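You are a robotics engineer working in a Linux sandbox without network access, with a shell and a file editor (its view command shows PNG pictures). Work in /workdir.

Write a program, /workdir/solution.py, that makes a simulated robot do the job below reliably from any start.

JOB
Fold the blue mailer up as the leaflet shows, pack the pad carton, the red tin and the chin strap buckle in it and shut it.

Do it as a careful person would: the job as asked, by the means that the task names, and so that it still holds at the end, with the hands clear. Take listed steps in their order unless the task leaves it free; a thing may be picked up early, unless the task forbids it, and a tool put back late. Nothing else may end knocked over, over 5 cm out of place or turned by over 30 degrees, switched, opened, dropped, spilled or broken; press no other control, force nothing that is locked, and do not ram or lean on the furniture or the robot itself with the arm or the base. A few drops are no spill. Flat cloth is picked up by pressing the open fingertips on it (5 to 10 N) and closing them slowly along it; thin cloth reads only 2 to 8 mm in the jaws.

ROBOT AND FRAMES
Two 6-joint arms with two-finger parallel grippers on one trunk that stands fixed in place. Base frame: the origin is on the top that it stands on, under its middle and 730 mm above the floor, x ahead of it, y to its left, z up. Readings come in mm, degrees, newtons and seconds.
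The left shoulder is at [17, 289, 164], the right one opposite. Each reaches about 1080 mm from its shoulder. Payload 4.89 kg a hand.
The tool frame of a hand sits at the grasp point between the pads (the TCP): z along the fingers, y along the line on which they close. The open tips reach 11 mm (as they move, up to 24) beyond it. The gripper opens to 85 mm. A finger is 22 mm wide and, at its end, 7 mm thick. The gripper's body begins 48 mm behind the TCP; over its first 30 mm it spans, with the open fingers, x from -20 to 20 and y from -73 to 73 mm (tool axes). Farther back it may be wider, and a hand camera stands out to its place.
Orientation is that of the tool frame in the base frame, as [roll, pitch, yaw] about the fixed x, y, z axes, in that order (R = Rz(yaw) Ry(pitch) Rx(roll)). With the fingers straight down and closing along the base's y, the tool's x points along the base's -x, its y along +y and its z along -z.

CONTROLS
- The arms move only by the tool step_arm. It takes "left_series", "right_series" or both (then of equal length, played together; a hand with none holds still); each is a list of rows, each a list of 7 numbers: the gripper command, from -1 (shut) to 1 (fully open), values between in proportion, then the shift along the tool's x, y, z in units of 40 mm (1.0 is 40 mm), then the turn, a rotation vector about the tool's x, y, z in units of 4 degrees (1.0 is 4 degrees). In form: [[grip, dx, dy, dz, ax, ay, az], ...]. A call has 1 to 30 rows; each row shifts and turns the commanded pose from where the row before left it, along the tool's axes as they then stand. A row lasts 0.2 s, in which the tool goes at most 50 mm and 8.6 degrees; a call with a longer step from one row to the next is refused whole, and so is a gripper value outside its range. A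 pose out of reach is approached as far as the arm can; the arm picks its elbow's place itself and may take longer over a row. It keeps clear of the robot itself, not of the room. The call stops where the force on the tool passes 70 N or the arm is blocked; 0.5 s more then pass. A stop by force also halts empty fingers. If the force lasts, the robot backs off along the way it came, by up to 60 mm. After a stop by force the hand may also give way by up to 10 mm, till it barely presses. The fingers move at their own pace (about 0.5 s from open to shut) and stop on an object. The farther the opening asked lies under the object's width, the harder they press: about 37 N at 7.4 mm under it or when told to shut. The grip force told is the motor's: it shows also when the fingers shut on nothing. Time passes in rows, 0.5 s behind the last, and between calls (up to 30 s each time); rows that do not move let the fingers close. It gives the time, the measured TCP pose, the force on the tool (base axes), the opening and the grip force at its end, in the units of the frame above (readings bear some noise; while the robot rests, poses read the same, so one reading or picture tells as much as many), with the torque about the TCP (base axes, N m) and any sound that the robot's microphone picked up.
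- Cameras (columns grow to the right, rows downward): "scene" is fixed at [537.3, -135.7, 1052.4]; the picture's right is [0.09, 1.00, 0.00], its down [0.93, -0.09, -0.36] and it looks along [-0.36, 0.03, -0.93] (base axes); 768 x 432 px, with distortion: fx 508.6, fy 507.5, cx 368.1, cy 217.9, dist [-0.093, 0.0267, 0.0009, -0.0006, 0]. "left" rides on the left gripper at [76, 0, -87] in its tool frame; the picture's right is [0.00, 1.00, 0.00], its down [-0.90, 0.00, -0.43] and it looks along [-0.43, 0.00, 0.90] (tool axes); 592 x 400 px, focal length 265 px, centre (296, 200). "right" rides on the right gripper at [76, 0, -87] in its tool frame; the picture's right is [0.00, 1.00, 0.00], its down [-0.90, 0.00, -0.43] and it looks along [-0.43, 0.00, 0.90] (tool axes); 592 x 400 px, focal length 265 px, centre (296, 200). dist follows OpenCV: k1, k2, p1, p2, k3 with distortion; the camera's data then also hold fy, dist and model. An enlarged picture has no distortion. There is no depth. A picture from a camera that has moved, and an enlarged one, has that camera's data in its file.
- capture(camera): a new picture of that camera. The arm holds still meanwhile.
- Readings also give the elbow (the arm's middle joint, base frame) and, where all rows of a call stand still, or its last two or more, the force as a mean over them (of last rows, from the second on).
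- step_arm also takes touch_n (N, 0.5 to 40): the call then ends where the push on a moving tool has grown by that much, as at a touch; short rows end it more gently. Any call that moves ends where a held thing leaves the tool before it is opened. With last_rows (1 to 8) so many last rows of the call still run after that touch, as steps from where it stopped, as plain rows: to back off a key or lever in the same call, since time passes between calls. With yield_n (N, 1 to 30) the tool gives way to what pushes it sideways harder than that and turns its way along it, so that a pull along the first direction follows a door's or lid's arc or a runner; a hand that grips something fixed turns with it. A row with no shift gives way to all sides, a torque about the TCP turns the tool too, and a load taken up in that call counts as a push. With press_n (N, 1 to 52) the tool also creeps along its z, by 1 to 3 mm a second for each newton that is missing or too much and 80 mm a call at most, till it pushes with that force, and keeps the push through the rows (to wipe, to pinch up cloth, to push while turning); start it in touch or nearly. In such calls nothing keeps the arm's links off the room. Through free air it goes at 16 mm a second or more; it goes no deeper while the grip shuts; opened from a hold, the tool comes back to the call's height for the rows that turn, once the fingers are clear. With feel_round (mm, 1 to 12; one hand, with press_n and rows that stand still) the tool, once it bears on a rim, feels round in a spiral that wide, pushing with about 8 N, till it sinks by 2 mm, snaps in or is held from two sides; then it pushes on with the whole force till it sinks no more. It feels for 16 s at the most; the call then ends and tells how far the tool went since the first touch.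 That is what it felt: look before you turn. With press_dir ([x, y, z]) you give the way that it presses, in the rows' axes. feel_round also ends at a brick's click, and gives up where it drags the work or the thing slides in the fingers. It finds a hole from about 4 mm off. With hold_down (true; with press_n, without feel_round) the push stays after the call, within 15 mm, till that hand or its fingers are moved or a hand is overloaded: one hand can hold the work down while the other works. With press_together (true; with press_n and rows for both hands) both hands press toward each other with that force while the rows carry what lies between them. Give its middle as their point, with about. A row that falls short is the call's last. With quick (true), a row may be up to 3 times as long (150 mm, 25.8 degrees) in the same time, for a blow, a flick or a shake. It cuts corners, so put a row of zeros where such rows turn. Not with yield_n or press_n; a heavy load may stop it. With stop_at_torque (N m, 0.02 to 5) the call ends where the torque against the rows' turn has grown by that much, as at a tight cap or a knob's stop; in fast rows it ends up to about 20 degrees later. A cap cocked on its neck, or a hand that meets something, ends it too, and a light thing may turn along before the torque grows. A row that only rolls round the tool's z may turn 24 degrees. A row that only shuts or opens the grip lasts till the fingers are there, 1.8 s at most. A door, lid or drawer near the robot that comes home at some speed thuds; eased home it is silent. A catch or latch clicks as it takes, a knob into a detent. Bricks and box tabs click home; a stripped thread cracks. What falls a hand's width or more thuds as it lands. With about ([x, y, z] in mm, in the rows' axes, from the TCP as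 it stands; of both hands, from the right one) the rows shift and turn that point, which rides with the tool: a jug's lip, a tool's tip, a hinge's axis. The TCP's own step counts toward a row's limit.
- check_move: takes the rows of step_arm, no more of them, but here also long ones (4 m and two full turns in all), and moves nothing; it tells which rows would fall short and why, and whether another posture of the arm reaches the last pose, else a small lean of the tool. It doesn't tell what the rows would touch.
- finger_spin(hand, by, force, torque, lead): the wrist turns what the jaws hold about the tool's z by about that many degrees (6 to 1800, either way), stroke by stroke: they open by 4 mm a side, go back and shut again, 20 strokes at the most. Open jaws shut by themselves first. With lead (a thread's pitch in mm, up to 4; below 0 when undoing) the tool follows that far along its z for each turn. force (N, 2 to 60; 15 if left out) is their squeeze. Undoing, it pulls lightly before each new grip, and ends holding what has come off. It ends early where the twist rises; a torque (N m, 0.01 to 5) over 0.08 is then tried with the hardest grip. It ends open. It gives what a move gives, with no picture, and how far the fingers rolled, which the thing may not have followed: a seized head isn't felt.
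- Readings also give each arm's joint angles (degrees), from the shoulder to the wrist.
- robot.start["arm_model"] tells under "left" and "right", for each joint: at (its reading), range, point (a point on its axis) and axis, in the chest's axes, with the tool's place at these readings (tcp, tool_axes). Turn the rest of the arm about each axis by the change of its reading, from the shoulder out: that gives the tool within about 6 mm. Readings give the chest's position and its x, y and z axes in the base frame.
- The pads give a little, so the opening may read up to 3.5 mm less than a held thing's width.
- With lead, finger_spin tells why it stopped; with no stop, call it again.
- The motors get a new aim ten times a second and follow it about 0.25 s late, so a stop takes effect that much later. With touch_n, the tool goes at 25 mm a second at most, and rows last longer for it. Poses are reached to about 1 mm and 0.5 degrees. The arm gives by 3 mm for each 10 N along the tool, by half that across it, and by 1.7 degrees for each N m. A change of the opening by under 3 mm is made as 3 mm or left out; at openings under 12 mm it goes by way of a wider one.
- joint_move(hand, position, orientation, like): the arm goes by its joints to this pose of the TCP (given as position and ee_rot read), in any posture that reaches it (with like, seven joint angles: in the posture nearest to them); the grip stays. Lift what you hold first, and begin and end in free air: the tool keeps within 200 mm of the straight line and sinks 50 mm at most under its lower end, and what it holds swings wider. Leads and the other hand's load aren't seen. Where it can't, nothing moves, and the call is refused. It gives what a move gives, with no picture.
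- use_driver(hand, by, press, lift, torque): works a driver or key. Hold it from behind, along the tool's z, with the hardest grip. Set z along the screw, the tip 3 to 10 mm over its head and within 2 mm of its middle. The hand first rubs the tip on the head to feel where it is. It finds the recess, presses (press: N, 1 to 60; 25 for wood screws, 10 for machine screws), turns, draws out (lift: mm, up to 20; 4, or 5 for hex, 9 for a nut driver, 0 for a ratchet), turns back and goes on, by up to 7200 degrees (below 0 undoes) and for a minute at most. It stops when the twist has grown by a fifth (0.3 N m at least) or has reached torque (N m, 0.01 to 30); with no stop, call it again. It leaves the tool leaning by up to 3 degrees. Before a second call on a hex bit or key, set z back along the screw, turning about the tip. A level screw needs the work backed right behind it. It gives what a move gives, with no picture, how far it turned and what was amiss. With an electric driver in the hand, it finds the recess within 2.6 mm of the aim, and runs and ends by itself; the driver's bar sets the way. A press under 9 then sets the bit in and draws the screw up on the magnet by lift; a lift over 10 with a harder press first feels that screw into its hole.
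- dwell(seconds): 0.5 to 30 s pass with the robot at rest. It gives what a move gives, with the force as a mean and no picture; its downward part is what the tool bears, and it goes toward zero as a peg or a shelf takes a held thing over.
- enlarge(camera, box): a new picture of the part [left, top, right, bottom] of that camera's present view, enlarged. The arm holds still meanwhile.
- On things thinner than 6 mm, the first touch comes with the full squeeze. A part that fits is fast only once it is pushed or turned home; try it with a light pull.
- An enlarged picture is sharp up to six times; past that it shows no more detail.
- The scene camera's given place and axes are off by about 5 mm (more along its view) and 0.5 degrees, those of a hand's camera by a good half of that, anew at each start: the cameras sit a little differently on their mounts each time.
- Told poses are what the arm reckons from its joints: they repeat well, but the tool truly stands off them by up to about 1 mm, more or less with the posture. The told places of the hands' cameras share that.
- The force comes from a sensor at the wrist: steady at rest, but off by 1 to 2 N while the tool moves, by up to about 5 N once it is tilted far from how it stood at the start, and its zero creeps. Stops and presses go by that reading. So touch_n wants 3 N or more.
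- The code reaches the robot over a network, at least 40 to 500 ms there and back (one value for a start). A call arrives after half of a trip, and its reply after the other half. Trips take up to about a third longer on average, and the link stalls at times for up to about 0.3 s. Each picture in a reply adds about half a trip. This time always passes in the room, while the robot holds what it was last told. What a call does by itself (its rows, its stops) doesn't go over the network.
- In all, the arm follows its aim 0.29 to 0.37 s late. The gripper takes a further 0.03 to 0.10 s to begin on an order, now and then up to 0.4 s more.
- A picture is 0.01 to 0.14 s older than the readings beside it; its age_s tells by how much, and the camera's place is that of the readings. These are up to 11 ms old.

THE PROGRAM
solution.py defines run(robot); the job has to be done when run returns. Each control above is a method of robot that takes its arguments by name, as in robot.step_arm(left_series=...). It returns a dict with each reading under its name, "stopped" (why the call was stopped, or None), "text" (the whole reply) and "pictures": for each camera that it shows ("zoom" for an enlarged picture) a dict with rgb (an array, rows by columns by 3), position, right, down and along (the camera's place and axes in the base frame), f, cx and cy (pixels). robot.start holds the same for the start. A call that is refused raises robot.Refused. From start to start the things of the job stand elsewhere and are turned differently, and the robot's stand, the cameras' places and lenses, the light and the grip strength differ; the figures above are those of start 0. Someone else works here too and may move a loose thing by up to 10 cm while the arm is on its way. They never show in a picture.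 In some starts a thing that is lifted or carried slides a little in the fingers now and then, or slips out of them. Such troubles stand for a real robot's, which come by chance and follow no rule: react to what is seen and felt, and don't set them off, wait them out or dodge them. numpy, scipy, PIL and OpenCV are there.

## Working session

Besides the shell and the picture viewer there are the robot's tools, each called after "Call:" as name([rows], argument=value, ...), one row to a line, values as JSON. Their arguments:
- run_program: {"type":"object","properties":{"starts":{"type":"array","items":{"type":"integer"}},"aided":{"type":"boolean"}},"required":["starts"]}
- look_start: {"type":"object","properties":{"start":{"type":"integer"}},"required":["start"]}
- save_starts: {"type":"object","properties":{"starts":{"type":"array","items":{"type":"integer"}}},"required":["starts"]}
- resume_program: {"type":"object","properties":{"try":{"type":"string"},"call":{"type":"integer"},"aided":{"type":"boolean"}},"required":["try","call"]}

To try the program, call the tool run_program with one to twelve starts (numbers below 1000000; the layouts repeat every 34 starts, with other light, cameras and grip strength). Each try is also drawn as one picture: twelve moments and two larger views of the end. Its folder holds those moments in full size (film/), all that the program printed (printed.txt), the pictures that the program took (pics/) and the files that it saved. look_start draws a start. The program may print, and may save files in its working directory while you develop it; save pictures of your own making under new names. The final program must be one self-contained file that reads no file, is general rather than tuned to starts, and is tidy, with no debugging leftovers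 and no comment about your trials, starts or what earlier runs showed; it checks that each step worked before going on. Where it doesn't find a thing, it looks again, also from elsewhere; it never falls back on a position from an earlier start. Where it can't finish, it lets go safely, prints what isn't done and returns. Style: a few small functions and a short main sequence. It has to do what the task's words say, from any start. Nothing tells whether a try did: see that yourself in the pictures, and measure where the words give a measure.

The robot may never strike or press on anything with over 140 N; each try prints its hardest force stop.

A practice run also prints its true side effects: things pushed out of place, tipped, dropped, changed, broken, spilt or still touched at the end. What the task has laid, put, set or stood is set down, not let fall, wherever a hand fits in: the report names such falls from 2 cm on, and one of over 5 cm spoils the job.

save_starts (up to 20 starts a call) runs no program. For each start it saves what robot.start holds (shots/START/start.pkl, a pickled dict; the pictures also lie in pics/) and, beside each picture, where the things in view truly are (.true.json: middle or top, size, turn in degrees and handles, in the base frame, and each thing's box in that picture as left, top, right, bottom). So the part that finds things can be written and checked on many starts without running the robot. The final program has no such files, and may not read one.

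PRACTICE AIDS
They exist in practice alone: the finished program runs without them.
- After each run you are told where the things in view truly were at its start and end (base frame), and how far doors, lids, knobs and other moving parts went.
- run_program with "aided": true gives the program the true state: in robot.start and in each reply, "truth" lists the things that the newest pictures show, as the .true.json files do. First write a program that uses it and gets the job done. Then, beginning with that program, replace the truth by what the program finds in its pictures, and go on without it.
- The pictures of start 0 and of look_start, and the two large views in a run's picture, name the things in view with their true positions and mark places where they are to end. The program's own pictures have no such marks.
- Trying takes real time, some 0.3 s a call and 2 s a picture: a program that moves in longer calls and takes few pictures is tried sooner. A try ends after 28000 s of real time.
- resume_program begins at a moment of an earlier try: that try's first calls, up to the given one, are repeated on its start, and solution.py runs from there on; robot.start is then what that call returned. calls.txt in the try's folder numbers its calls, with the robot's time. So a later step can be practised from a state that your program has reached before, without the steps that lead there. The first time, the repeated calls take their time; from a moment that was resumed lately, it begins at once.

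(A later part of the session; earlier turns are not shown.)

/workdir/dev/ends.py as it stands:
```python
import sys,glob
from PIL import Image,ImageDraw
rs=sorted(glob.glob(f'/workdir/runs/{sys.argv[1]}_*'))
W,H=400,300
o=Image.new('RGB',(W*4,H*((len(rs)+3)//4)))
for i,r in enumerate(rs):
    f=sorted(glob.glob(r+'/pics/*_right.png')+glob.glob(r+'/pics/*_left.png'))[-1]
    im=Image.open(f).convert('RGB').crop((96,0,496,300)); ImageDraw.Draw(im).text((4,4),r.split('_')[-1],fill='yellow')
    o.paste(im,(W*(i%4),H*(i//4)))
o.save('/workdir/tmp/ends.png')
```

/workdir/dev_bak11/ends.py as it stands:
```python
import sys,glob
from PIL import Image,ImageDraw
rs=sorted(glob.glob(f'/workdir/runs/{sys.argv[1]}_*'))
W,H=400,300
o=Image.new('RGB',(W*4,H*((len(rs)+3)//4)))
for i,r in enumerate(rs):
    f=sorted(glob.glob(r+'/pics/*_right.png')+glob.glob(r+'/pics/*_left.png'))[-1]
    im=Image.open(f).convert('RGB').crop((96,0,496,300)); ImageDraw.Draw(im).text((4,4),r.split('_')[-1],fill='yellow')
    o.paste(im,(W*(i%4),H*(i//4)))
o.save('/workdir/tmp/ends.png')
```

```bash
cd /workdir && cat dev/fold.py
```

```text
class Box:
    """The mailer's frame: x along the front wall, y towards the lid."""

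    def __init__(self):
        self.angles, self.edge = {}, None
        self.place((0, 0), 0)

    def place(self, centre, yaw):
        self.c, self.yaw, self.R = A([centre[0], centre[1], 0.]), yaw, rot(Z, yaw)

    def at(self, tip, R, gap=0):
        return self.c + self.R @ A(tip, float), self.R @ R, gap

    def stand(self, lid=False):
        """The folding place, where the flat lid overhangs the table, or the place for work on the lid."""
        return A([self.edge - 90, -50] if lid else [self.edge - 77, -60])

    def hand(self, side):
        return HANDS[int(side * self.R[1, 0] < 0)]

    def side(self, hand):
        return 1 if hand == self.hand(1) else -1


def wall(end, angle):
    """Foot, direction upwards and inner normal of the front (-1) or back (1) wall."""
    return A([0, end * 56.5, 1.5]), end * Y * cos(angle) + Z * sin(angle), Z * cos(angle) - end * Y * sin(angle)


def against(point, push, R):
    """The place of shut fingertips that push on a point of a panel."""
    return point - push * (np.abs(push @ R[:, :2]) @ [11, 7.5]), R


def above(point, height):
    return A([point[0][0], point[0][1], height]), *point[1:]


def drawn_back(point, mm):
    return point[0] - point[1][:, 2] * mm, *point[1:]


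def leave(arms, hand, *shifts):
    """Takes a pressing hand off its work, into free air."""
    arms.go(hand, *[arms.here(hand, shift) for shift in shifts], mm=20)
    arms.sync(hand)
    arms.pressed.discard(hand)


def let_go(arms, hand, gap=25):
    """Opens the fingers and draws back: by the way that the hand came, if it has taken the front wall."""
    arms.sync(hand)
    arms.pressed.discard(hand)
    arms.laden.discard(hand)
    shifts = [[0, 0, 0]] * 3 + arms.gripping.pop(hand, [[0, 0, -70]])
    arms.go(hand, *[arms.here(hand, arms.aim[hand][1] @ shift, gap) for shift in shifts], mm=20)


def release(arms, hand):
    if hand in arms.gripping:
        let_go(arms, hand)
    if hand in arms.pressed:
        leave(arms, hand, 30 * Z)


def risen(arms, hand):
    """The waypoint straight above a hand, clear of the lid, with the hand upright."""
    tip, R, gap = above(arms.here(hand), HIGH)
    return tip, join(split(hand, tip, R) * Z), gap


def rise(arms, hand):
    release(arms, hand)
    if arms.here(hand)[0][2] < HIGH - 5:
        arms.go(hand, risen(arms, hand))


def stand_off(arms, hand):
    place = A([460, 300, HIGH] if hand == 'left' else [430, -320, HIGH])
    if np.linalg.norm(arms.here(hand)[0] - place) > 5:
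        rise(arms, hand)
        arms.go(hand, (place, DOWN, 0))


def withdraw(arms, box, hand):
    """Sets down what a hand carries, lets go and rises: sideways from under the lid, by the gate where it is tight."""
    arms.sync(hand)
    if hand in arms.laden and arms.squeezing(hand):
        arms.go(hand, above(arms.here(hand), 3), mm=5, touch_n=5)
    tip, R, _ = arms.here(hand)
    if R[2, 2] > 0 and tip[2] < 80:
        arms.go(hand, arms.here(hand, box.R @ X * (260 - (tip - box.c) @ box.R @ X)))
    elif tip[2] < HIGH - 5:
        let_go(arms, hand, min(arms.opening(hand) + 15, 85))
        if box.edge and elbow_room(hand, risen(arms, hand), box.edge) < 0:
            go_home(arms, box, hand, pose_of(arms.here(hand)))
    rise(arms, hand)


def recover(arms, box):
    """After a mishap: draws both hands back, the one that holds the box down last; then one that the other hindered."""
    for hand in sorted(HANDS, key=lambda hand: hand in arms.pressed) * 2:
        for _ in range(2):
            try:
                withdraw(arms, box, hand)
                stand_off(arms, hand)
                break
            except Failed as error:
                print(f'Drawing the {hand} hand back: {error}')


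def attempt(arms, action, box, *arguments):
    """Gives what an action gives, or None, with the hands drawn back, if it is interrupted."""
    try:
        return action(arms, box, *arguments)
    except Failed as error:
        print(f'Interrupted: {error}')
        recover(arms, box)


def persist(arms, action, *arguments):
    """Gives what an action gives, at the second go if the first is interrupted."""
    result = attempt(arms, lambda *given: [action(*given)], *arguments)
    return result[0] if result else action(arms, *arguments)


def travel(arms, hand, goal, height):
    """Up, across and down to 15 mm short of the goal, the rest slowly."""
    release(arms, hand)
    here = arms.here(hand)
    arms.go(hand, above(here, max(height, here[0][2])), above(goal, max(height, goal[0][2])), above(goal, goal[0][2] + 15))
    arms.sync(hand)
    arms.go(hand, goal, mm=6)


def hold(arms, hand, point, newtons, height=None):
    """Keeps the box down with shut fingertips on a point."""
    travel(arms, hand, point, height or max(100, arms.here(hand)[0][2]))
    arms.press(hand, -Z, newtons, *[arms.here(hand)] * 5, hold_down=True)


def front_grip(box, side, slant):
    """The place and axes of a grip on the front wall, slanting to one side but keeping off a folded wing."""
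    foot, up, _ = wall(-1, np.clip(box.angles['front'], 86, 89))
    aside = 12 if ('wing', side) in box.angles else 28
    return foot + side * aside * X + (34 if slant else 30) * up, tool(-up - side * X * slant, side * X)


def take_front(arms, box, side, slant=.45):
    hand, (tip, R) = box.hand(side), front_grip(box, side, slant)
    shifts = A([[0, -30, 48], [0, -5, 42], [0, 0, 0]] if ('wing', side) in box.angles else [-55 * R[:, 2], [0, 0, 0]])
    travel(arms, hand, box.at(tip + shifts[0], R, 38), max(100, arms.here(hand)[0][2]))
    arms.go(hand, *[box.at(tip + shift, R, 38) for shift in shifts[1:]], mm=20)
    arms.gripping[hand] = list(shifts[::-1] @ R)
    arms.go(hand, *[box.at(tip, R)] * 3)
    show(arms,box,'gripped',hand[0])
    if not 1.2 < arms.opening(hand) < 6:
        raise Failed('the front wall is not in the fingers')


def turn_box(arms, box, hand, place, yaw, slant=.45):
    """Takes the box by its front wall, slides it to a place and turns it there."""
    side, way = box.side(hand), []
    take_front(arms, box, side, slant)
    for angle in np.linspace(box.yaw, yaw, 2 + int(abs(yaw - box.yaw) / 15)):
        box.place(place, angle)
        way.append(box.at(*front_grip(box, side, slant)))
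    arms.go(hand, *way, mm=22, deg=5.5)


def settle(arms, box):
    """Brings the box to the folding place unless it stands there."""
    for _ in range(4):
        if np.linalg.norm(box.c[:2] - box.stand() - [3, 0]) < 11 and abs(box.yaw + 72) < 3:
            return
        stand_off(arms, 'left')
        turn_box(arms, box, 'right', box.stand(), -72, 0)
        look(arms, box, 'right')
    raise Failed('the mailer is not at the folding place')


def pry(arms, box, hand, u):
    """Lifts the flat front wall by a fingertip pushed against its cut edge, whose height is felt on the card."""
    at, up = lambda v, z: box.at([u, v, z], tool(-Z, Y)), lambda angle: box.R @ wall(-1, angle)[1]
    travel(arms, hand, at(-100, 6.5), 100)
    arms.go(hand, at(-100, -.5), mm=.7, touch_n=4); show(arms,box,'card',hand[0])
    low = arms.tip(hand)[2] - 2.4
    arms.go(hand, at(-100, 8), at(-138, 8), mm=15)
    arms.go(hand, at(-138, low), at(-138, low), at(-134, low), mm=4); show(arms,box,'low',hand[0])
    arms.press(hand, box.R @ Y, 14, *[arms.here(hand)] * 7); show(arms,box,'edge',hand[0])
    for a in range(0, 75, 15):
        arms.press(hand, -up(a + 5), 14, *[arms.here(hand, 62.5 * (up(b) - up(a))) for b in range(a + 3, a + 16, 3)])
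        show(arms,box,'pry',hand[0])
        if np.linalg.norm(arms.tip(hand) - at(-56.5, 1.5)[0]) < 52:
            raise Failed('the front wall has slipped off the finger')
    box.angles = {'front': 45}
    leave(arms, hand, box.R @ [0, -20, 8], box.R @ [0, -55, -5])


def sweep(box, hinge, flat, up, reach, R):
    """The fingertips' waypoint on a panel's outer face, by its angle and a distance from it."""
    def at(angle, off=0):
        out, push = flat * cos(angle) + up * sin(angle), up * cos(angle) - flat * sin(angle)
        return box.at(*against(hinge + reach * out - (1.5 + off) * push, push, R(angle)))
    return at


def overfold(arms, hand, at, first, top, last, seconds=5):
    """Folds a panel well past its place, so that it springs back to it."""
    arms.go(hand, *[at(a) for a in np.linspace(first, top, int((top - first) / 8))], mm=15)
    arms.wait(seconds)
    arms.go(hand, *[at(a) for a in np.linspace(top, last, int((top - last) / 10))], mm=15)


def raise_front(arms, box, side):
    hand = box.hand(side)
    def pin(u, v, tilt):
        points = [box.at([-side * u, v, 8], lean(ahead * Y - side * X, tilt, -side * X)) for ahead in (.35, -.2, -.8)]
        return roomiest(other(hand), box, points, 15)
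    stand_off(arms, hand)
    hold(arms, other(hand), pin(35, 15, 18), 48, 150)
    look(arms, box, hand)
    if 'front' not in box.angles:
        pry(arms, box, hand, side * 27)
    hold(arms, other(hand), pin(65, 38, 15), 35, 30)
    R = tool(-wall(-1, 55)[1], Y)
    arms.go(hand, *[box.at([side * 40, -135, z], R) for z in (arms.here(hand)[0][2], 20)])
    overfold(arms, hand, sweep(box, A([side * 40, -56.5, 1.5]), -Y, Z, 48, lambda angle: R), 40, 155, 65)
    arms.go(hand, box.at([side * 40, -115, 60], R))


def raise_back(arms, box, side):
    """Reaches under the lid where it overhangs the table and swings the back wall up."""
    settle(arms, box)
    hand = box.hand(side)
    def at(angle, u, off=0):
        foot, up, inward = wall(1, angle)
        R = tool(-wall(1, min(angle - 47, 50))[1] - .55 * X, X)
        return box.at(*against(foot + u * X + np.interp(angle, [0, 50], [62, 45]) * up - (1.5 + off) * inward, inward, R))
    on_floor, on_flap = box.at([-50, -22, 8], lean(-X, 15, -X)), box.at([-190, 0, 8], lean(1.5 * Y - X, 20, -X))
    travel(arms, hand, box.at([220, 120, 130], tool(-Z, X)), HIGH)
    hold(arms, other(hand), on_flap if 'back' in box.angles else on_floor, 35)
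    arms.go(hand, box.at([260, 170, -20], tool(-wall(1, -10)[1] - .55 * X, X)), at(0, 200, 45), at(0, 40, 45), at(0, 40, 15))
    arms.go(hand, *[at(a, 40 - a / 2.5) for a in range(0, 91, 15)], mm=10)
    box.angles = {**box.angles, 'back': 55}
    arms.wait(2)
    arms.go(hand, *[at(a, 5) for a in (70, 50, 30)], at(30, -40), mm=12); state(arms,box,hand,'B')
    hold(arms, other(hand), on_flap, 45)
    overfold(arms, hand, lambda a: at(a, -40), 45, 162, 65, 16)
    arms.go(hand, at(65, -40, 40), at(90, 220, 70))


def fold_ears(arms, box, side):
    settle(arms, box)
    hand = box.hand(side)
    stand_off(arms, hand)
    hold(arms, other(hand), box.at([-side * 45, -8, 8], lean(-side * X, 15, -side * X)), 46)
    look(arms, box, hand)
    for end, room in ((-1, 26), (1, 22)):
        foot, up, inward = wall(end, 85)
        def R(angle):
            out = side * X if end < 0 else rot(-side * Z, np.clip(angle, 0, 90)) @ X * side
            return tool(-Z - side * X * .18 - out * (0 if end < 0 else np.interp(angle, [15, 80], [.45, .2])), out)
        at = sweep(box, foot + side * 90 * X + 36 * up, side * X, inward, 38, R)
        travel(arms, hand, drawn_back(at(-15, room), 60), 100)
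        arms.go(hand, at(-15, room))
        overfold(arms, hand, at, -15, 152, 70)
        arms.go(hand, drawn_back(at(70), 60))


def tilt_side(arms, box, side):
    """Tips the box over by its front wall, so that the table creases an outer side wall."""
    hand, hinge, (point, R) = box.hand(-side), A([side * 93.3, 0, 1.5]), front_grip(box, -side, .45)
    def at(angle):
        turn = rot(Y, side * angle)
        return box.at(hinge + turn @ (point - hinge) + [-side * angle, 0, min(angle / 3, 3)], turn @ R)
    arms.go(hand, *[at(a) for a in np.linspace(5, 62, 12)], mm=15, deg=5)
    arms.wait(3)
    arms.go(hand, *[at(a) for a in (55, 45, 35, 25, 15)], mm=15, deg=5)
    arms.go(hand, *[at(a) for a in (9, 5, 2, 0)], mm=15, deg=5, touch_n=20); show(arms,box,'tilted back',hand[0])
    box.angles = {**box.angles, ('outer', side): 29}


def nudge_back(arms, box, side):
    """Pushes the back wall upright by a wing, so that the side wall passes its ear."""
    hand = box.hand(side)
    at = sweep(box, A([side * 128, 56.5, 1.5]), Y, Z, 128, lambda angle: tool(-Z, side * X))
    travel(arms, hand, at(90, 69), 230)
    arms.go(hand, at(90), at(90), mm=12); state(arms,box,hand,'B','lid','rW')
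    arms.go(hand, at(90, 30), above(at(90, 30), 230))


def raise_side(arms, box, side):
    """Stands the side flap up and creases it along the top of the wall."""
    hand = box.hand(side)
    def at(u, z, tilt=14):
        R = lean(side * X, tilt, -side * X)
        return box.at(A([side * u, 0, z]) - R[:, 0] * 11, R)
    travel(arms, hand, at(228, 35, 8), 130)
    arms.go(hand, *[at(*p) for p in ((203, 45), (182, 77), (155, 98), (123, 111), (96, 112), (97, 82), (78, 79), (62, 75), (55, 69))], mm=12)
    arms.go(hand, at(100, 100, 8), at(180, 100, 0))


def roll_side(arms, box, side):
    """Rolls the inner wall over the ears with one finger while the other backs the outer wall."""
    hand = box.hand(side)
    def at(u, z, tilt=0, gap=45):
        R = lean(side * X, tilt, -Y)
        return box.at(A([side * u, 0, z]) - R[:, 1] * np.sign(R[0, 1]) * side * gap / 2, R, gap)
    arms.go(hand, at(230, 80))
    arms.go(hand, at(192, 72, 12), at(150, 58, 22), at(125, 55, 22), at(97, 55, 22), mm=12)
    arms.go(hand, at(96, 52), at(96, 28), mm=4, deg=3)
    arms.go(hand, *[at(95.5, z, 0, gap) for z, gap in ((28, 35), (19, 30), (12, 25), (14, 17), (16, 10)) for _ in range(2)])
    for z in (16, 20, 24):
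        arms.go(hand, at(95.5, z, 0, 0)); show(arms,box,'pinched',hand[0])
        if arms.opening(hand) < 12:
            break
    arms.press(hand, -Z, 42, *[arms.here(hand)] * 8); show(arms,box,'rolled',hand[0])
    let_go(arms, hand)
    arms.go(hand, above(arms.here(hand), 90))


def press_ridge(arms, box, side, v, newtons):
    hand, at = box.hand(side), lambda z: box.at([side * 89, v, z], tool(-Z, -Y))
    arms.go(hand, at(90), at(90))
    arms.go(hand, at(72), mm=6)
    arms.press(hand, -Z, newtons, *[arms.here(hand)] * 10); show(arms,box,'ridge',hand[0])
    leave(arms, hand, 30 * Z)


def fold_side(arms, box, side):
    """Rolls a side wall in and presses on it till both of its tabs have clicked."""
    settle(arms, box)
    hand, clicks, flat = box.hand(side), arms.clicks, ('outer', side) not in box.angles
    stand_off(arms, hand)
    take_front(arms, box, -side)
    if flat:
        tilt_side(arms, box, side)
    arms.press(other(hand), -Z, 15, *[arms.here(other(hand))] * 5, hold_down=True)
    view = look(arms, box, hand)
    log('  outer seen',box.seen['outer',side],stands(box, view, ('outer', side)))
    if flat and not (box.seen['outer', side] > 22 and stands(box, view, ('outer', side))):
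        del box.angles['outer', side]
        raise Failed('the side wall has not creased')
    if box.angles['back'] < 85:
        nudge_back(arms, box, side)
        look(arms, box, hand)
    raise_side(arms, box, side)
    box.angles = {**box.angles, **parts(ROLL, side, 48)}
    roll_side(arms, box, side)
    for v, newtons in ((0, 18), (-22, 28), (15, 28)):
        press_ridge(arms, box, side, v, newtons)
        if arms.clicks >= clicks + 2:
            break
```

```bash
cd /workdir && cat dev/main.py dev/lid.py dev/model.py dev/dbg.py dev/final.py dev/b.sh dev/b2.sh
```

```text
def find_things(arms, box, items):
    for again in range(3):
        views = survey(arms, again)
        find_blank(box, views)
        agrees = fit(box, views, list(arms.mount.values()))
        log('survey',agrees.mean(),len(agrees),box.c,box.yaw,*arms.mount.values())
        if agrees.sum() > max(.45 * len(agrees), 100):
            box.place(box.c, wrap(box.yaw, 90))
            box.edge = find_edge(views)
            return [search(arms, box, item, views) for item in items]
        for mount in arms.mount.values():
            mount[:] = 0
    raise Failed('the mailer is nowhere to be seen')


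def fold(arms, box, action, side, angles):
    """Makes a fold, again if need be, till pictures show the creases at these angles."""
    for _ in range(4):
        attempt(arms, action, box, side)
        if persist(arms, folded, box, box.hand(side), angles):
            return
    raise Failed('the fold does not show')


def run(robot):
    robot=Spy(robot)
    arms, box = Arms(robot), Box()
    items = [Item('pad carton', 80, 48, (80, 48, 17), 'white', 'orange', (22, 0, 49), squeeze=5),
             Item('red tin', 44, 44, (44, 44, 17), 'red', 'red', (-25, 25, -52)),
             Item('chin strap buckle', 67, 37, (62, 30, 13), 'black', 'orange', (-11, -8, -11))]
    steps = [('finding the things', find_things, items),
             ('clearing the way', clear_way, items),
             ('raising the front wall', fold, raise_front, -1, {'front': 84, **pair('front ear', -9)}),
             ('raising the back wall', fold, raise_back, 1, {'back': 89, **pair('back ear', -19)}),
             *[('turning ears in', fold, fold_ears, side, {'front': 76, 'back': 79, **parts(EARS, side, 84)}) for side in (1, -1)],
             ('rolling the right wall in', fold, fold_side, 1, {'front': 88, 'back': 88, **parts(EARS + ROLL, 1, 90)}),
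             ('rolling the left wall in', fold, fold_side, -1, {'front': 90, 'back': 90, 'lid': -1, **parts(EARS + ROLL, -1, 90)}),
             *[(f'packing the {item.name}', pack, item, items[i + 1:]) for i, item in enumerate(items)],
             ('folding a wing', fold, fold_wing, -1, {('wing', -1): 91}),
             ('folding the tuck', fold, fold_tuck, 1, {'tuck': 67}),
             ('folding a wing', fold, fold_wing, 1, {('wing', 1): 91}),
             ('shutting the lid', fold, shut_lid, 1, {'front': 90, 'lid': 90, 'tuck': 90, **pair('wing', 90)}),
             ('pressing the lid home', press_lid, 1)]
    for i, (name, step, *arguments) in enumerate(steps):
        try:
            log('==',name)
            step(arms, box, *arguments)
        except (Failed, robot.Refused) as error:
            recover(arms, box)
            print(f'Stopped: {error}. Not done:', ', '.join(name for name, *_ in steps[i:]))
            return
    for hand in HANDS:
        stand_off(arms, hand)
    print('The mailer is folded, packed and shut.')
    log('real',time.time()-robot.t0,arms.now['t'])


def lid_point(lid, tuck=0, reach=0, off=0):
    """A point of the tuck, by the lid's angle from upright, the tuck's own and the way along and off it."""
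    way = lambda angle: Z * cos(angle) - Y * sin(angle)
    return A([0, 58.3, 63.8]) + 110.8 * way(lid) + reach * way(lid + tuck) + off * way(lid + tuck - 90)


def present(arms, box, side):
    """One hand turns a side of the box to the other hand and holds the box there."""
    hand = box.hand(side)
    stand_off(arms, hand)
    turn_box(arms, box, other(hand), box.stand(lid=True), -58 if side > 0 else -128)
    arms.press(other(hand), -Z, 8, *[arms.here(other(hand))] * 5, hold_down=True)
    look(arms, box, hand)


def fold_tuck(arms, box, side):
    """Takes the tuck by its end and turns it over."""
    hand = box.hand(side)
    def at(angle, gap=0):
        return box.at(lid_point(-2, angle, 21) + side * 52 * X, rot(X, angle - 2) @ tool(-side * X * cos(18) - Z * sin(18), Z), gap)
    present(arms, box, side)
    travel(arms, hand, drawn_back(at(0, 30), 70), 240)
    arms.go(hand, at(0, 30), mm=20)
    arms.go(hand, at(0), at(0)); show(arms,box,'tuck gripped',hand[0])
    arms.go(hand, *[at(a) for a in range(10, 121, 10)], deg=5); show(arms,box,'tuck top',hand[0])
    arms.wait(3)
    arms.go(hand, *[at(a) for a in range(110, 69, -10)], deg=5)
    arms.go(hand, *[at(70, 25)] * 3, drawn_back(at(70, 25), 110), mm=20)


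def fold_wing(arms, box, side):
    """Sweeps a wing round with one finger and squeezes it against the lid, which the other backs."""
    hand, R = box.hand(side), tool(-side * X * cos(30) - Z * sin(30), Z)
    def at(out, ahead, gap=50):
        """The waypoint by the leading finger's pad, measured from the wing's crease."""
        return box.at(A([side * (82.4 + out), 60.5 - ahead + gap / 2, 120]) - 11 * R[:, 0], R, gap)
    arc = lambda a: at(40 * cos(a) + 1.5 * sin(a), 40 * sin(a) - 7.5 * (a < 90) - 1.5 * cos(a))
    present(arms, box, side)
    travel(arms, hand, at(36, -22), HIGH)
    arms.go(hand, *[arc(a) for a in (0, 15, 30, 45, 60, 70, 85, 95, 110, 125)], at(-42, 33, 38), mm=6); show(arms,box,'wing',hand[0])
    arms.go(hand, *[at(-42, 19, 20.5)] * 3)
    arms.wait(4); show(arms,box,'wing top',hand[0])
    arms.go(hand, at(-42, 33, 38), at(-42, 33, 38), arc(125), arc(110), at(15, 40), above(at(20, 40), 200), mm=12)


def shut_lid(arms, box, side):
    """One finger pushes the lid down while the other leads the tuck in behind the front wall."""
    hand, R = box.hand(side), tool(-Z, side * X)
    def at(lid, tuck, behind, clear=0):
        rear, front = lid_point(lid, 0, -behind, 1.5), lid_point(lid, tuck, 28, 1.5)
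        return box.at((rear + front) / 2 + side * 15 * X, tool(np.cross(X, front - rear), side * X), np.linalg.norm(front - rear) + clear)
    top = lambda lid: box.at(lid_point(lid, 0, -20, 1.5) + side * 15 * X - 25 * Y, R, 50)
    for wing in (-1, 1):
        if box.seen['wing', wing] < 86:
            fold_wing(arms, box, wing)
    stand_off(arms, hand)
    if abs(box.yaw + 76) > 5:
        turn_box(arms, box, other(hand), box.stand(lid=True), -76)
    look(arms, box, other(hand))
    hold(arms, other(hand), box.at([-side * 98, -15, 70], lean(-side * X, 18, -side * X)), 35); show(arms,box,'ridge held')
    look(arms, box, hand)
    if min(box.seen['wing', wing] for wing in (-1, 1)) < 86:
        raise Failed('a wing stands out')
    travel(arms, hand, drawn_back(at(-2, 67, 12, 14), 25), 240)
    arms.go(hand, drawn_back(at(-2, 67, 12, 14), 3), mm=6); show(arms,box,'over',hand[0])
    way = ((5, 70, 12), (15, 72, 14), (30, 80, 18), (42, 92, 22), (52, 106, 26), (58, 114, 28), (64, 112, 26), (69, 107, 23), (73, 101, 20))
    box.angles = {**box.angles, 'lid': 13}
    if arms.go(hand, *[at(*p) for p in way], top(73), top(80), top(87), mm=5, deg=4, touch_n=14):
        raise Failed('the lid meets something')
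    show(arms,box,'down',hand[0])
    press_lid(arms, box, side)


def press_lid(arms, box, side):
    """Presses on the lid's front edge and feels that it has come down between the side walls."""
    hand = box.hand(side)
    travel(arms, hand, box.at([side * 15, -42, 76], tool(-Z, side * X)), 110)
    for newtons in (6, 12):
        arms.press(hand, -Z, newtons, *[arms.here(hand)] * 10); show(arms,box,'pressed',hand[0])
    if arms.tip(hand)[2] > 65:
        raise Failed('the lid stands proud')
    leave(arms, hand, 15 * Z, 70 * Z)


def blank():
    """The flat mailer's panels as name: (parent, outline); an outline's last side is its crease."""
    both = lambda half: half + [(-u, v) for u, v in half[::-1]]
    panels = {'base': (None, both([(93.3, -56.5), (93.3, 56.5)])),
              'front': ('base', both([(-90, -56.5), (-90, -119)])),
              'back': ('base', both([(90, 56.5), (90, 118.7)])),
              'lid': ('back', both([(82.4, 118.7), (82.4, 229.5)])),
              'tuck': ('lid', both([(78, 229.5), (78, 264), (75, 275), (67, 283), (56, 286)]))}
    ear = [(90, 60), (143, 60), (143, 99.5), (118, 114.5), (90, 116)]
    wing = [(82.4 + p, 118.7 + s) for p, s in ((0, 3), (15, 8), (30, 19), (42, 33), (54, 50), (54, 84.5), (0, 103.5))]
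    for side in (-1, 1):
        half = {'front ear': ('front', [(u, -v) for u, v in ear[::-1]]), 'back ear': ('back', ear), 'wing': ('lid', wing),
                'outer': ('base', [(93.3, -58), (156.3, -58), (156.3, 58), (93.3, 58)]),
                'ridge': (('outer', side), [(156.3, -54), (163.2, -54), (163.2, 54), (156.3, 54)]),
                'inner': (('ridge', side), [(163.2, -54), (225, -51), (225, 51), (163.2, 54)])}
        panels.update({(name, side): (parent, [(side * u, v) for u, v in outline[::side]]) for name, (parent, outline) in half.items()})
    return {name: (parent, A([(u, v, 1.5) for u, v in outline])) for name, (parent, outline) in panels.items()}


def slab(outline):
    """A panel as a solid: its planes' normals and offsets, and which of them are blue rather than cut."""
    ends = np.roll(outline, -1, 0)
    normals = A([unit(np.cross(side, Z)) for side in ends - outline])
    beside = ((outline + ends) / 2 + normals)[:, :2]
    joined = [any(cv2.pointPolygonTest(o[:, :2].astype('f4'), tuple(p), False) > 0 for _, o in PANELS.values()) for p in beside]
    return np.vstack([normals, Z, -Z]), A([*np.sum(normals * outline, 1), 3, 0]), A(joined + [True, True])


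def rims():
    """Points along the sides of both faces of all panels, with the side's direction and the panel's number."""
    found = []
    for number, (_, outline) in enumerate(PANELS.values()):
        for a, b in zip(outline, np.roll(outline, -1, 0)):
            n = int(np.linalg.norm(b - a) / 7)
            found += [[*a + (b - a) * (i + .5) / n + face * Z, *unit(b - a), number] for i in range(n) for face in (-1.5, 1.5)]
    found = A(found)
    return found[:, :3], found[:, 3:6], found[:, 6].astype(int)


PANELS = blank()
SLABS = [slab(outline) for _, outline in PANELS.values()]
RIM, ALONG, OWNER = rims()
EARS, ROLL = ('front ear', 'back ear'), ('outer', 'ridge', 'inner')


def parts(names, side, angle):
    return {(name, side): angle for name in names}


def pair(name, angle):
    return {(name, side): angle for side in (-1, 1)}


def frames(centre, yaw, angles):
    """The panels' turns and shifts from the flat blank's frame to the base frame."""
    out = {None: (rot(Z, yaw), A([centre[0], centre[1], 0.]))}
    for name, (parent, outline) in PANELS.items():
        R, t = out[parent]
        turn = rot(outline[-1] - outline[0], -angles.get(name, 0))
        out[name] = R @ turn, t + R @ (outline[0] - turn @ outline[0])
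    return [A([out[name][i] for name in PANELS]) for i in (0, 1)]


def outlines(centre, yaw, angles):
    return [outline @ R.T + t for (_, outline), R, t in zip(PANELS.values(), *frames(centre, yaw, angles))]


def rim_points(box, shift=0, angles=None):
    Rs, ts = frames(box.c, box.yaw, angles or box.angles)
    return np.einsum('nij,nj->ni', Rs[OWNER], RIM + shift) + ts[OWNER]

# ---------------- development helpers
import time,json
np.set_printoptions(suppress=True,precision=1,linewidth=200)
def log(*a):
    with open('log.txt','a') as f: print(*a,file=f)
def fm(v): return '['+' '.join(f'{x:.1f}' for x in v)+']'
def short(n):
    n=n[12:]
    for a,b in(('left ','l'),('right ','r'),('front ear','FE'),('back ear','BE'),('outer wall','O'),('wall top','T'),('inner wall','I'),('lid wing','W'),('front wall','F'),('back wall','B')): n=n.replace(a,b)
    return n
class Spy:
    def __init__(s,robot):
        s.r=robot; s.start=robot.start; s.Refused=robot.Refused; s.T={}; s.n=0; s.note(robot.start); s.t0=time.time()
    def note(s,r):
        s.last=r.get('truth') or []
        for t in s.last:
            o=s.T.get(t['name'])
            if o and not t['name'].startswith('blue mailer ') and np.linalg.norm(A(o['centre'])-t['centre'])>6: log('  MOVED',s.n,t['name'],o['centre'],o.get('yaw'),'->',t['centre'],t.get('yaw'),t.get('tilt'))
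            s.T[t['name']]=t
    def __getattr__(s,k):
        def f(**kw):
            r=getattr(s.r,k)(**kw); s.n+=1; s.note(r)
            if k in('capture','enlarge') and s.last:
                with open('truth.txt','a') as fh: print(json.dumps([s.n,s.last]),file=fh)
            if r.get('stopped') and 'as was asked' not in r['stopped']: log('  STOP',s.n,r['stopped'][:140])
            if r.get('heard'): log('  HEARD',s.n,r['heard'])
            for l in r['text'].split('\n'):
                if l and k!='check_move' and l.split(':')[0].strip() not in r and not l.startswith('stopped') and k not in('capture','enlarge') or 'sound' in l or 'out of reach' in l: log('  NOTE',s.n,l[:200])
            return r
        return f
    def parts(s):
        o=[];m=''
        for t in s.last:
            if t['name']=='blue mailer': m=f"M{fm(t['centre'])} {t['yaw']} tilt {t['tilt']}"
            elif t['name'].startswith('blue') and 'now' in t and abs(t['now'])>.6: o.append(f"{short(t['name'])}={t['now']:.0f}")
        return m+' '+' '.join(sorted(o))
_print=print
def print(*a,**k):
    _print(*a,**k)
    if not k: log('PRINT',*a)
def lookinfo(arms,box,hand,moved,angles=None,before=None):
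    m=[t for t in arms.robot.last if t['name']=='blue mailer']; e=''
    if m: m=m[0]; e=f"err {fm(box.c[:2]-m['centre'][:2])} {wrap(2*(box.yaw-m['yaw']))/2:.1f}"
    else: e=f'{fm(box.c[:2])} {box.yaw:.1f}'
    if angles:
        seen=copy.copy(box); seen.angles=box.seen
        e+=' '+' '.join(f"{n if isinstance(n,str) else ''.join(w[0] for w in n[0].split())}={box.seen[n]:.0f}:{support(seen,before,n):.2f}:{left_behind(seen,before,n):.2f}" for n in angles if angles[n]>0)
    log(f"#{arms.robot.n} {'CHECK' if angles else 'LOOK'} {hand[0]} t={arms.now['t']:.0f} mv {moved and round(moved,1)} {box.agrees.mean():.2f}/{len(box.agrees)} {e} |",arms.robot.parts())
def show(arms,box,tag,hs='lr'):
    log(f"#{arms.robot.n} {tag} t={arms.now['t']:.0f}",*[f"{h[0]}{fm(box.R.T@(arms.tip(h)-box.c))} F{fm(box.R.T@A(arms.now[h+'_contact_force']))} g{arms.now[h+'_finger_gap']:.1f}" for h in HANDS if h[0] in hs],'|',arms.robot.parts())
def snap(arms,box,cam='scene',P=(0,20,50),w=260):
    rb=arms.robot
    if cam=='scene':
        if not hasattr(box,'cam'): box.cam=rb.start.get('pictures',{}).get('scene') or rb.capture(camera='scene')['pictures']['scene']
        p=box.cam; d=box.c+box.R@A(P,float)-p['position']; z=d@p['along']
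        u,v=p['cx']+p['f']*(d@p['right'])/z,p['cy']+p['f']*(d@p['down'])/z
        hh=w*432/768; l=int(max(0,min(768-w,u-w/2))); t=int(max(0,min(432-hh,v-hh/2)))
        rb.enlarge(camera='scene',box=[l,t,int(l+w),int(t+hh)])
    else: rb.capture(camera=cam)
    log(f'#{rb.n} snap',rb.parts())
def true_frame(arms,box):
    rb=arms.robot
    if not any(t['name']=='blue mailer' for t in rb.last): rb.capture(camera='scene')
    m=rb.T['blue mailer']; box.c=A([*m['centre'][:2],0.]); yaw=m['yaw']
    if abs((yaw-box.yaw+180)%360-180)>90: yaw+=180
    box.place(box.c,yaw)
def angs(arms,*names):
    P={short(p['name']):p['now'] for p in arms.robot.last if 'now' in p and p['name'].startswith('blue')}
    return ' '.join(f'{k}={P[k]:.1f}' for k in names if k in P)
def resumed(robot):
    robot=Spy(robot); arms=Arms(robot); box=Box(); box.place((0,0),-72); true_frame(arms,box); box.edge=400 if box.c[0]>300 else 350
    arms.gap={h:arms.gap[h]*(arms.gap[h]>10) for h in HANDS}
    return arms,box
def state(arms,box,hand,*names):
    log(arms.robot.n,f"t={arms.now['t']:.0f}",fm(box.R.T@(arms.tip(hand)-box.c)),'F',fm(box.R.T@A(arms.now[hand+'_contact_force'])),'g',arms.opening(hand),angs(arms,*names))
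"""builds the final solution.py without any development helpers"""
import re,py_compile
D='/workdir/dev/'
HEAD='''"""Folds the mailer as its leaflet shows, packs the three items and shuts it.

Lengths are in mm, angles in degrees. The box is tracked by fitting a model of its panels to the hand
cameras' pictures; every fold and every packed item is confirmed in a picture before the next step.
"""
'''
parts=[('base','Moving the arms'),('model','The model of the mailer'),('see','Seeing'),('fold','Folding'),('items','Handling the items'),('lid','Shutting the lid'),('main','The job')]
out=HEAD
for name,title in parts:
    s=open(D+name+'.py').read()
    s=re.sub(r'; (show|state|log)\(arms,box.*','',s)
    s=re.sub(r'(?m)^ *(show|state|log|lookinfo)\(.*\n','',s).replace('    robot=Spy(robot)\n','').strip('\n')+'\n'
    mark=f'# ---- {title}\n\n'
    out+=s.replace('def unit(',mark+'def unit(') if name=='base' else '\n\n'+mark+s
assert not re.search(r'\b(show|log|lookinfo|Spy|state)\(|truth',out)
open('/workdir/solution.py','w').write(out); py_compile.compile('/workdir/solution.py',doraise=True)
print(out.count('\n'),'lines')
#!/bin/bash
cd /workdir/dev; cat base.py model.py see.py items.py fold.py lid.py dbg.py $1.py > /workdir/solution.py; python3 -m py_compile /workdir/solution.py
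#!/bin/bash
cd /workdir/dev; cat base.py model.py see.py items.py fold.py lid.py dbg.py main.py $1.py > /workdir/solution.py; python3 -m py_compile /workdir/solution.py
```

```bash
cd /workdir && cat dev/see.py; python3 dev/ends.py 092
```

```text
def ramp(value, zero, one):
    return np.clip((value - zero) / (one - zero), 0, 1)


class View:
    """A hand camera's picture. The mount's error, a shift (mm) and a turn (degrees), is shared by a hand's pictures."""

    def __init__(self, picture, gap, mount):
        self.rgb = cv2.GaussianBlur(picture['rgb'].astype('f4'), (0, 0), .6)
        self.position, self.f, self.middle = A(picture['position']), picture['f'], A([picture['cx'], picture['cy']]) - .5
        self.axes, self.mount = A([picture[way] for way in ('right', 'down', 'along')]).T, mount
        row, column = np.indices(self.rgb.shape[:2])
        aside = np.abs(column - self.middle[0])
        self.clear = ((row < 218 + .42 * np.maximum(aside - 110, 0)) | (aside < gap - 18) & (row < 300)).astype('f4')
        red, green, blue = np.moveaxis(self.rgb + 4, 2, 0)
        self.cool, warm, light = (blue - red) / (blue + red), (red - green) / (red + green), red + green + blue
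        wood = ((self.cool < -.04) & (self.cool > -.33) & (light > 120)).astype('f4') + 1e-3
        local = lambda image: cv2.blur(image * wood, (151, 151)) / cv2.blur(wood, (151, 151))
        tint, light, yellow = self.cool - local(self.cool), light / local(light), (green - blue) / (green + blue)
        bluest = np.percentile(np.append(self.cool[self.cool > .2], [.4] * 500), 80)
        self.blue = ramp(self.cool - max(bluest - .24, .06), -.04, .04)
        self.red = ramp(warm, .05, .1) * ramp(warm - 1.5 * yellow, .04, .12)
        self.orange = ramp(tint, -.08, -.16) * ramp(warm - local(warm), .04, .1) * (1 - self.red)
        self.white = np.maximum(self.orange, ramp(tint, .025, .06) * ramp(light, .45, .65) * ramp(self.cool, .21, .13))
        self.black = np.maximum(self.orange, ramp(tint, .02, .07) * ramp(light, .95, .72) * ramp(self.cool, .21, .13))

    def eye(self):
        return self.position + self.axes @ self.mount[:3]

    def turn(self):
        return self.axes @ Rotation.from_rotvec(self.mount[3:], degrees=True).as_matrix()

    def pixels(self, points):
        d = (points - self.eye()) @ self.turn()
        return self.middle + self.f * d[..., :2] / np.maximum(d[..., 2:], 1)

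    def rays(self, pixels):
        return np.insert((pixels - self.middle) / self.f, 2, 1, axis=-1) @ self.turn().T

    def read(self, image, pixels):
        return cv2.remap(image.astype('f4'), pixels.astype('f4'), None, cv2.INTER_LINEAR)

    def plan(self, image, grid):
        """An image of this view laid on a grid of points, and where it is seen at all."""
        pixels = self.pixels(grid)
        return self.read(image, pixels), self.read(self.clear, pixels) > .99

    def shadow(self, points, z):
        """The places at height z that these points hide."""
        eye = self.eye()
        return eye + (points - eye) * (eye[2] - z) / np.maximum(eye[2] - points[:, 2:], 60)


def grid(x0, x1, y0, y1, z, step):
    x, y = np.meshgrid(np.arange(x0, x1, step), np.arange(y0, y1, step))
    return np.dstack([x, y, x * 0 + z])


def match(shade, points, shapes, yaws, ring, weight=1):
    """Score, place and yaw at which the shapes cover the shade best, with none of it in a ring round them."""
    step, found = points[0, 1, 0] - points[0, 0, 0], []
    for yaw in yaws:
        polygons = [polygon[:, :2] / step for polygon in shapes(yaw)]
        size = int(max(np.abs(polygon).max() for polygon in polygons) + ring / step + 2)
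        inside = np.zeros((2 * size + 1,) * 2, np.uint8)
        for polygon in polygons:
            cv2.fillConvexPoly(inside, cv2.convexHull(np.round((polygon + size) * 16).astype(np.int32)), 1, shift=4)
        around = (cv2.distanceTransform(1 - inside, cv2.DIST_L2, 3) <= ring / step) & (inside == 0)
        kernel = cv2.GaussianBlur((inside / inside.sum() - around / around.sum()).astype('f4'), (0, 0), 1.5)
        _, score, _, (i, j) = cv2.minMaxLoc(cv2.filter2D(shade.astype('f4'), -1, kernel) * weight)
        found.append((score, yaw, points[j, i, :2]))
    score, yaw, place = max(found, key=lambda entry: entry[0])
    return score, place, yaw


def mosaic(views, shade, points):
    """The mean of the views' shades on the grid; a neutral value where none sees it."""
    plans = [view.plan(shade(view), points) for view in views]
    return (sum(plan * seen for plan, seen in plans) + .003) / (sum(seen for _, seen in plans) + .01)


def render(view, pixels, box):
    """The number of the panel that should show at each pixel, and whether it is blue there."""
    rays = view.rays(pixels)
    depth, panel, blue = (np.full(rays.shape[:-1], nothing) for nothing in (np.inf, -1, False))
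    for number, ((normals, offsets, printed), R, t) in enumerate(zip(SLABS, *frames(box.c, box.yaw, box.angles))):
        slope = rays @ R @ normals.T + 1e-12
        reach = (offsets - normals @ ((view.eye() - t) @ R)) / slope
        enter = np.where(slope < 0, reach, 0)
        hit = enter.max(-1) < np.minimum(np.where(slope > 0, reach, np.inf).min(-1), depth)
        depth[hit], panel[hit], blue[hit] = enter[hit].max(-1), number, printed[enter[hit].argmax(-1)]
    return panel, blue


def visible_rim(view, box):
    """The rim points at which the blue should end in a view: their numbers, their pixels and the ways out there."""
    pixels, ahead = view.pixels(rim_points(box)), view.pixels(rim_points(box, ALONG))
    out = (ahead - pixels)[:, ::-1] * [1, -1] / (np.linalg.norm(ahead - pixels, axis=1, keepdims=True) + 1e-9)
    panel, blue = render(view, pixels[:, None] + out[:, None] * [[-3], [-.3], [.3], [3]], box)
    flip = ~blue[:, 1]
    out[flip], blue[flip] = -out[flip], blue[flip, ::-1]
    good = blue[:, 0] & blue[:, 1] & ~blue[:, 2] & (panel[:, 1:3] == OWNER[:, None]).any(1)
    good &= (view.read(view.clear, pixels[:, None] + out[:, None] * [[-4], [4]]) > .99).all(1)
    return np.flatnonzero(good), pixels[good], out[good]


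def rim_offsets(view, pixels, out, reach):
    """How far out from each pixel the nearest end of the blue lies; nan where there is none within reach."""
    if not len(pixels):
        return np.zeros(0)
    offsets = np.arange(-reach - 2, reach + 2.1, .5)
    line = pixels[:, None] + out[:, None] * offsets[:, None]
    blue = view.read(view.blue, line) > .5
    drop = np.maximum(-np.gradient(view.read(view.rgb[..., 2] - view.rgb[..., 0], line), axis=1), 0) ** 2
    ends = blue[:, :-4] & blue[:, 2:-2] & blue[:, 3:-1] & ~blue[:, 4:]
    nearest = np.where(ends, np.abs(offsets[4:]), 99).argmin(1)
    drop *= np.abs(offsets - offsets[4:][nearest, None]) < 2.1
    return np.where(ends.any(1), drop @ offsets / (drop.sum(1) + 1e-6), np.nan)


def fit(box, views, mounts=(), reaches=(12, 8, 5, 3, 2)):
    """Fits the box's place, its loose creases (those not at 0 or 90) and the mounts given to the edges seen.
    Tells for each rim point that should show whether it does."""
    names = [name for name in box.angles if box.angles[name] % 90]
    x = start = np.hstack([box.c[:2], box.yaw, [box.angles[name] for name in names], *mounts])
    sure = np.hstack([[.03] * 3, [.15] * len(names), [.3, .3, .3, 2, 2, 2] * len(mounts)])
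    def misses(x):
        box.place(x[:2], x[2])
        box.angles.update(zip(names, x[3:]))
        for mount, values in zip(mounts, x[3 + len(names):].reshape(-1, 6)):
            mount[:] = values
        points = rim_points(box)
        return np.hstack([np.sum((view.pixels(points[numbers]) - pixels) * out, 1) - offset
                          for view, (numbers, pixels, out), offset in zip(views, marks, offsets)])
    def costs(x):
        miss = np.nan_to_num(misses(x)) * 3 / reach
        return np.hstack([np.sign(miss) * np.sqrt(np.log1p(miss ** 2)), (x - start) * sure])
    for reach in reaches:
        marks = [visible_rim(view, box) for view in views]
        offsets = [rim_offsets(view, pixels, out, reach) for view, (_, pixels, out) in zip(views, marks)]
        x = least_squares(costs, x, max_nfev=12).x
        agrees = np.abs(misses(x)) < 1.5
    return agrees


def picture(arms, hand):
    return View(arms.robot.capture(camera=hand)['pictures'][hand], arms.opening(hand), arms.mount[hand])


def survey(arms, again=0):
    """Pictures of the whole table from both hands, each from several sides; from other places each time again."""
    arms.move({hand: [above(arms.here(hand), 380), (A([430, SIGN[hand] * 250 - 40, 380]), DOWN, 85)] for hand in HANDS})
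    views = []
    for hand, sign in SIGN.items():
        for x, y, z, heading, tilt in ((290, 190, 300, -90, 15), (310, 60, 180, 180, 0), (260, 60, 250, 90, 0), (400, 220, 330, 15, 20)):
            pose = grip((x + 12 * again, sign * (y - 15 * again) - 40, max(z, 280) if again else z, sign * heading, tilt), 85)
            arms.go(hand, pose, pose)
            views.append(picture(arms, hand))
    return views


def cover_blue(box, view):
    """Moves the box to where its silhouette roughly covers the blue in a view."""
    gain = cv2.resize((view.blue - .5) * view.clear, None, fx=.25, fy=.25, interpolation=cv2.INTER_AREA)
    def loss(x):
        covered = np.zeros(gain.shape, np.uint8)
        for outline in outlines(x[:2], x[2], box.angles):
            cv2.fillConvexPoly(covered, np.int32(view.pixels(outline) * 4), 1, shift=4)
        return -gain[covered > 0].sum()
    x = A([*box.c[:2], box.yaw])
    for size in (1, .4):
        x = minimize(loss, x, method='Nelder-Mead', options={'initial_simplex': x + size * np.eye(4, 3) * [50, 50, 20], 'xatol': .5, 'fatol': 9}).x
    box.place(x[:2], x[2])


def refit(box, view):
    """Fits the box to one view, from afar if need be; gives how far it has moved, or None if it does not show."""
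    centre, yaw, angles = box.c, box.yaw, box.angles
    for afar in (False, True):
        if afar:
            cover_blue(box, view)
        box.angles = dict(angles)
        box.agrees = fit(box, [view])
        box.seen, box.angles = box.angles, angles
        if box.agrees.sum() > max(.4 * len(box.agrees), 25):
            return np.linalg.norm(box.c - centre) + 2 * abs(box.yaw - yaw)
        box.place(centre, yaw)


def view_box(arms, box, hand, v, z, tilt=0):
    """A picture of the box from above. The other hand stands off unless it is holding the box."""
    if other(hand) not in arms.pressed:
        stand_off(arms, other(hand))
    rise(arms, hand)
    pose = roomiest(hand, box, [box.at([box.side(hand) * 60, v - back, z], lean(Y, tilt, rot(Z, turn) @ -Y), 85)
                                for back in (0, 35, 70, 110) for turn in (0, -20, 20)], 5)
    arms.go(hand, pose, pose)
    return picture(arms, hand)


def look(arms, box, hand):
    """Fits the box anew and gives the picture. Fails if the box is being held in a wrong place."""
    for v, up in ((25, 0), (25, 0), (0, 60), (45, 40), (25, 0)):
        view = view_box(arms, box, hand, v, HIGH + up)
        moved = refit(box, view)
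        lookinfo(arms,box,hand,moved)
        if moved is not None and moved < 20:
            return view
        if moved is not None and other(hand) in arms.pressed:
            break
    raise Failed('the mailer is not where it should be')


def support(box, view, name):
    """The share of the edges carried by a crease that show where they should."""
    numbers, pixels, out = visible_rim(view, box)
    turned = rim_points(box, angles={**box.angles, name: box.angles[name] + 30})
    carried = np.linalg.norm(turned - rim_points(box), axis=1)[numbers] > 10
    return np.isfinite(rim_offsets(view, pixels[carried], out[carried], 3)).mean() if carried.sum() > 5 else 1


def left_behind(box, view, name):
    """The share of blue in the part of a view that a crease's panels would cover only if it were flat."""
    pixels, flat = grid(0, view.blue.shape[1], 0, view.blue.shape[0], 0, 5)[..., :2], copy.copy(box)
    flat.angles = {**box.angles, name: 0}
    only = (render(view, pixels, flat)[0] >= 0) & (render(view, pixels, box)[0] < 0) & (view.read(view.clear, pixels) > .99)
    return view.read(view.blue, pixels)[only].sum() / (only.sum() + 5)


def stands(box, view, name):
    """Whether the last fit found a crease at its angle, and the view bears that out."""
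    seen = copy.copy(box)
    seen.angles = box.seen
    return abs(box.seen[name] - box.angles[name]) < 15 and support(seen, view, name) > .5 and left_behind(seen, view, name) < .3


def folded(arms, box, hand, angles):
    """Whether a picture shows the creases at these angles; if so, the box takes them over."""
    stand_off(arms, hand)
    stand_off(arms, other(hand))
    centre, yaw, before = box.c, box.yaw, box.angles
    for pose in ((110, 200, 35), (90, 220, 25)) if angles.get('lid') == 90 else ((25, HIGH), (45, HIGH + 30)):
        view = view_box(arms, box, hand, *pose)
        box.angles = {**before, **angles}
        moved = refit(box, view)
        lookinfo(arms,box,hand,moved,angles,view)
        if moved is not None and box.agrees.mean() > .55 and all(stands(box, view, name) for name in angles if angles[name] > 0):
            return True
        box.angles = before
        box.place(centre, yaw)
    look(arms, box, hand)
    return False


def find_blank(box, views):
    points = grid(-250, 560, -550, 500, 3, 5)
    score, place, yaw = match(mosaic(views, lambda view: view.blue, points), points,
                              lambda yaw: outlines((0, 0), yaw, {}), range(0, 360, 3), 20)
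    box.place(place, yaw)
    return score


def find_edge(views):
    """The x of the table's far edge."""
    points = grid(280, 500, -400, 400, 0, 2)
    cool = mosaic(views, lambda view: np.minimum(view.cool, .08), points)
    return points[0, np.median(cool[:, 6:] - cool[:, :-6], 0).argmax() + 3, 0]
```

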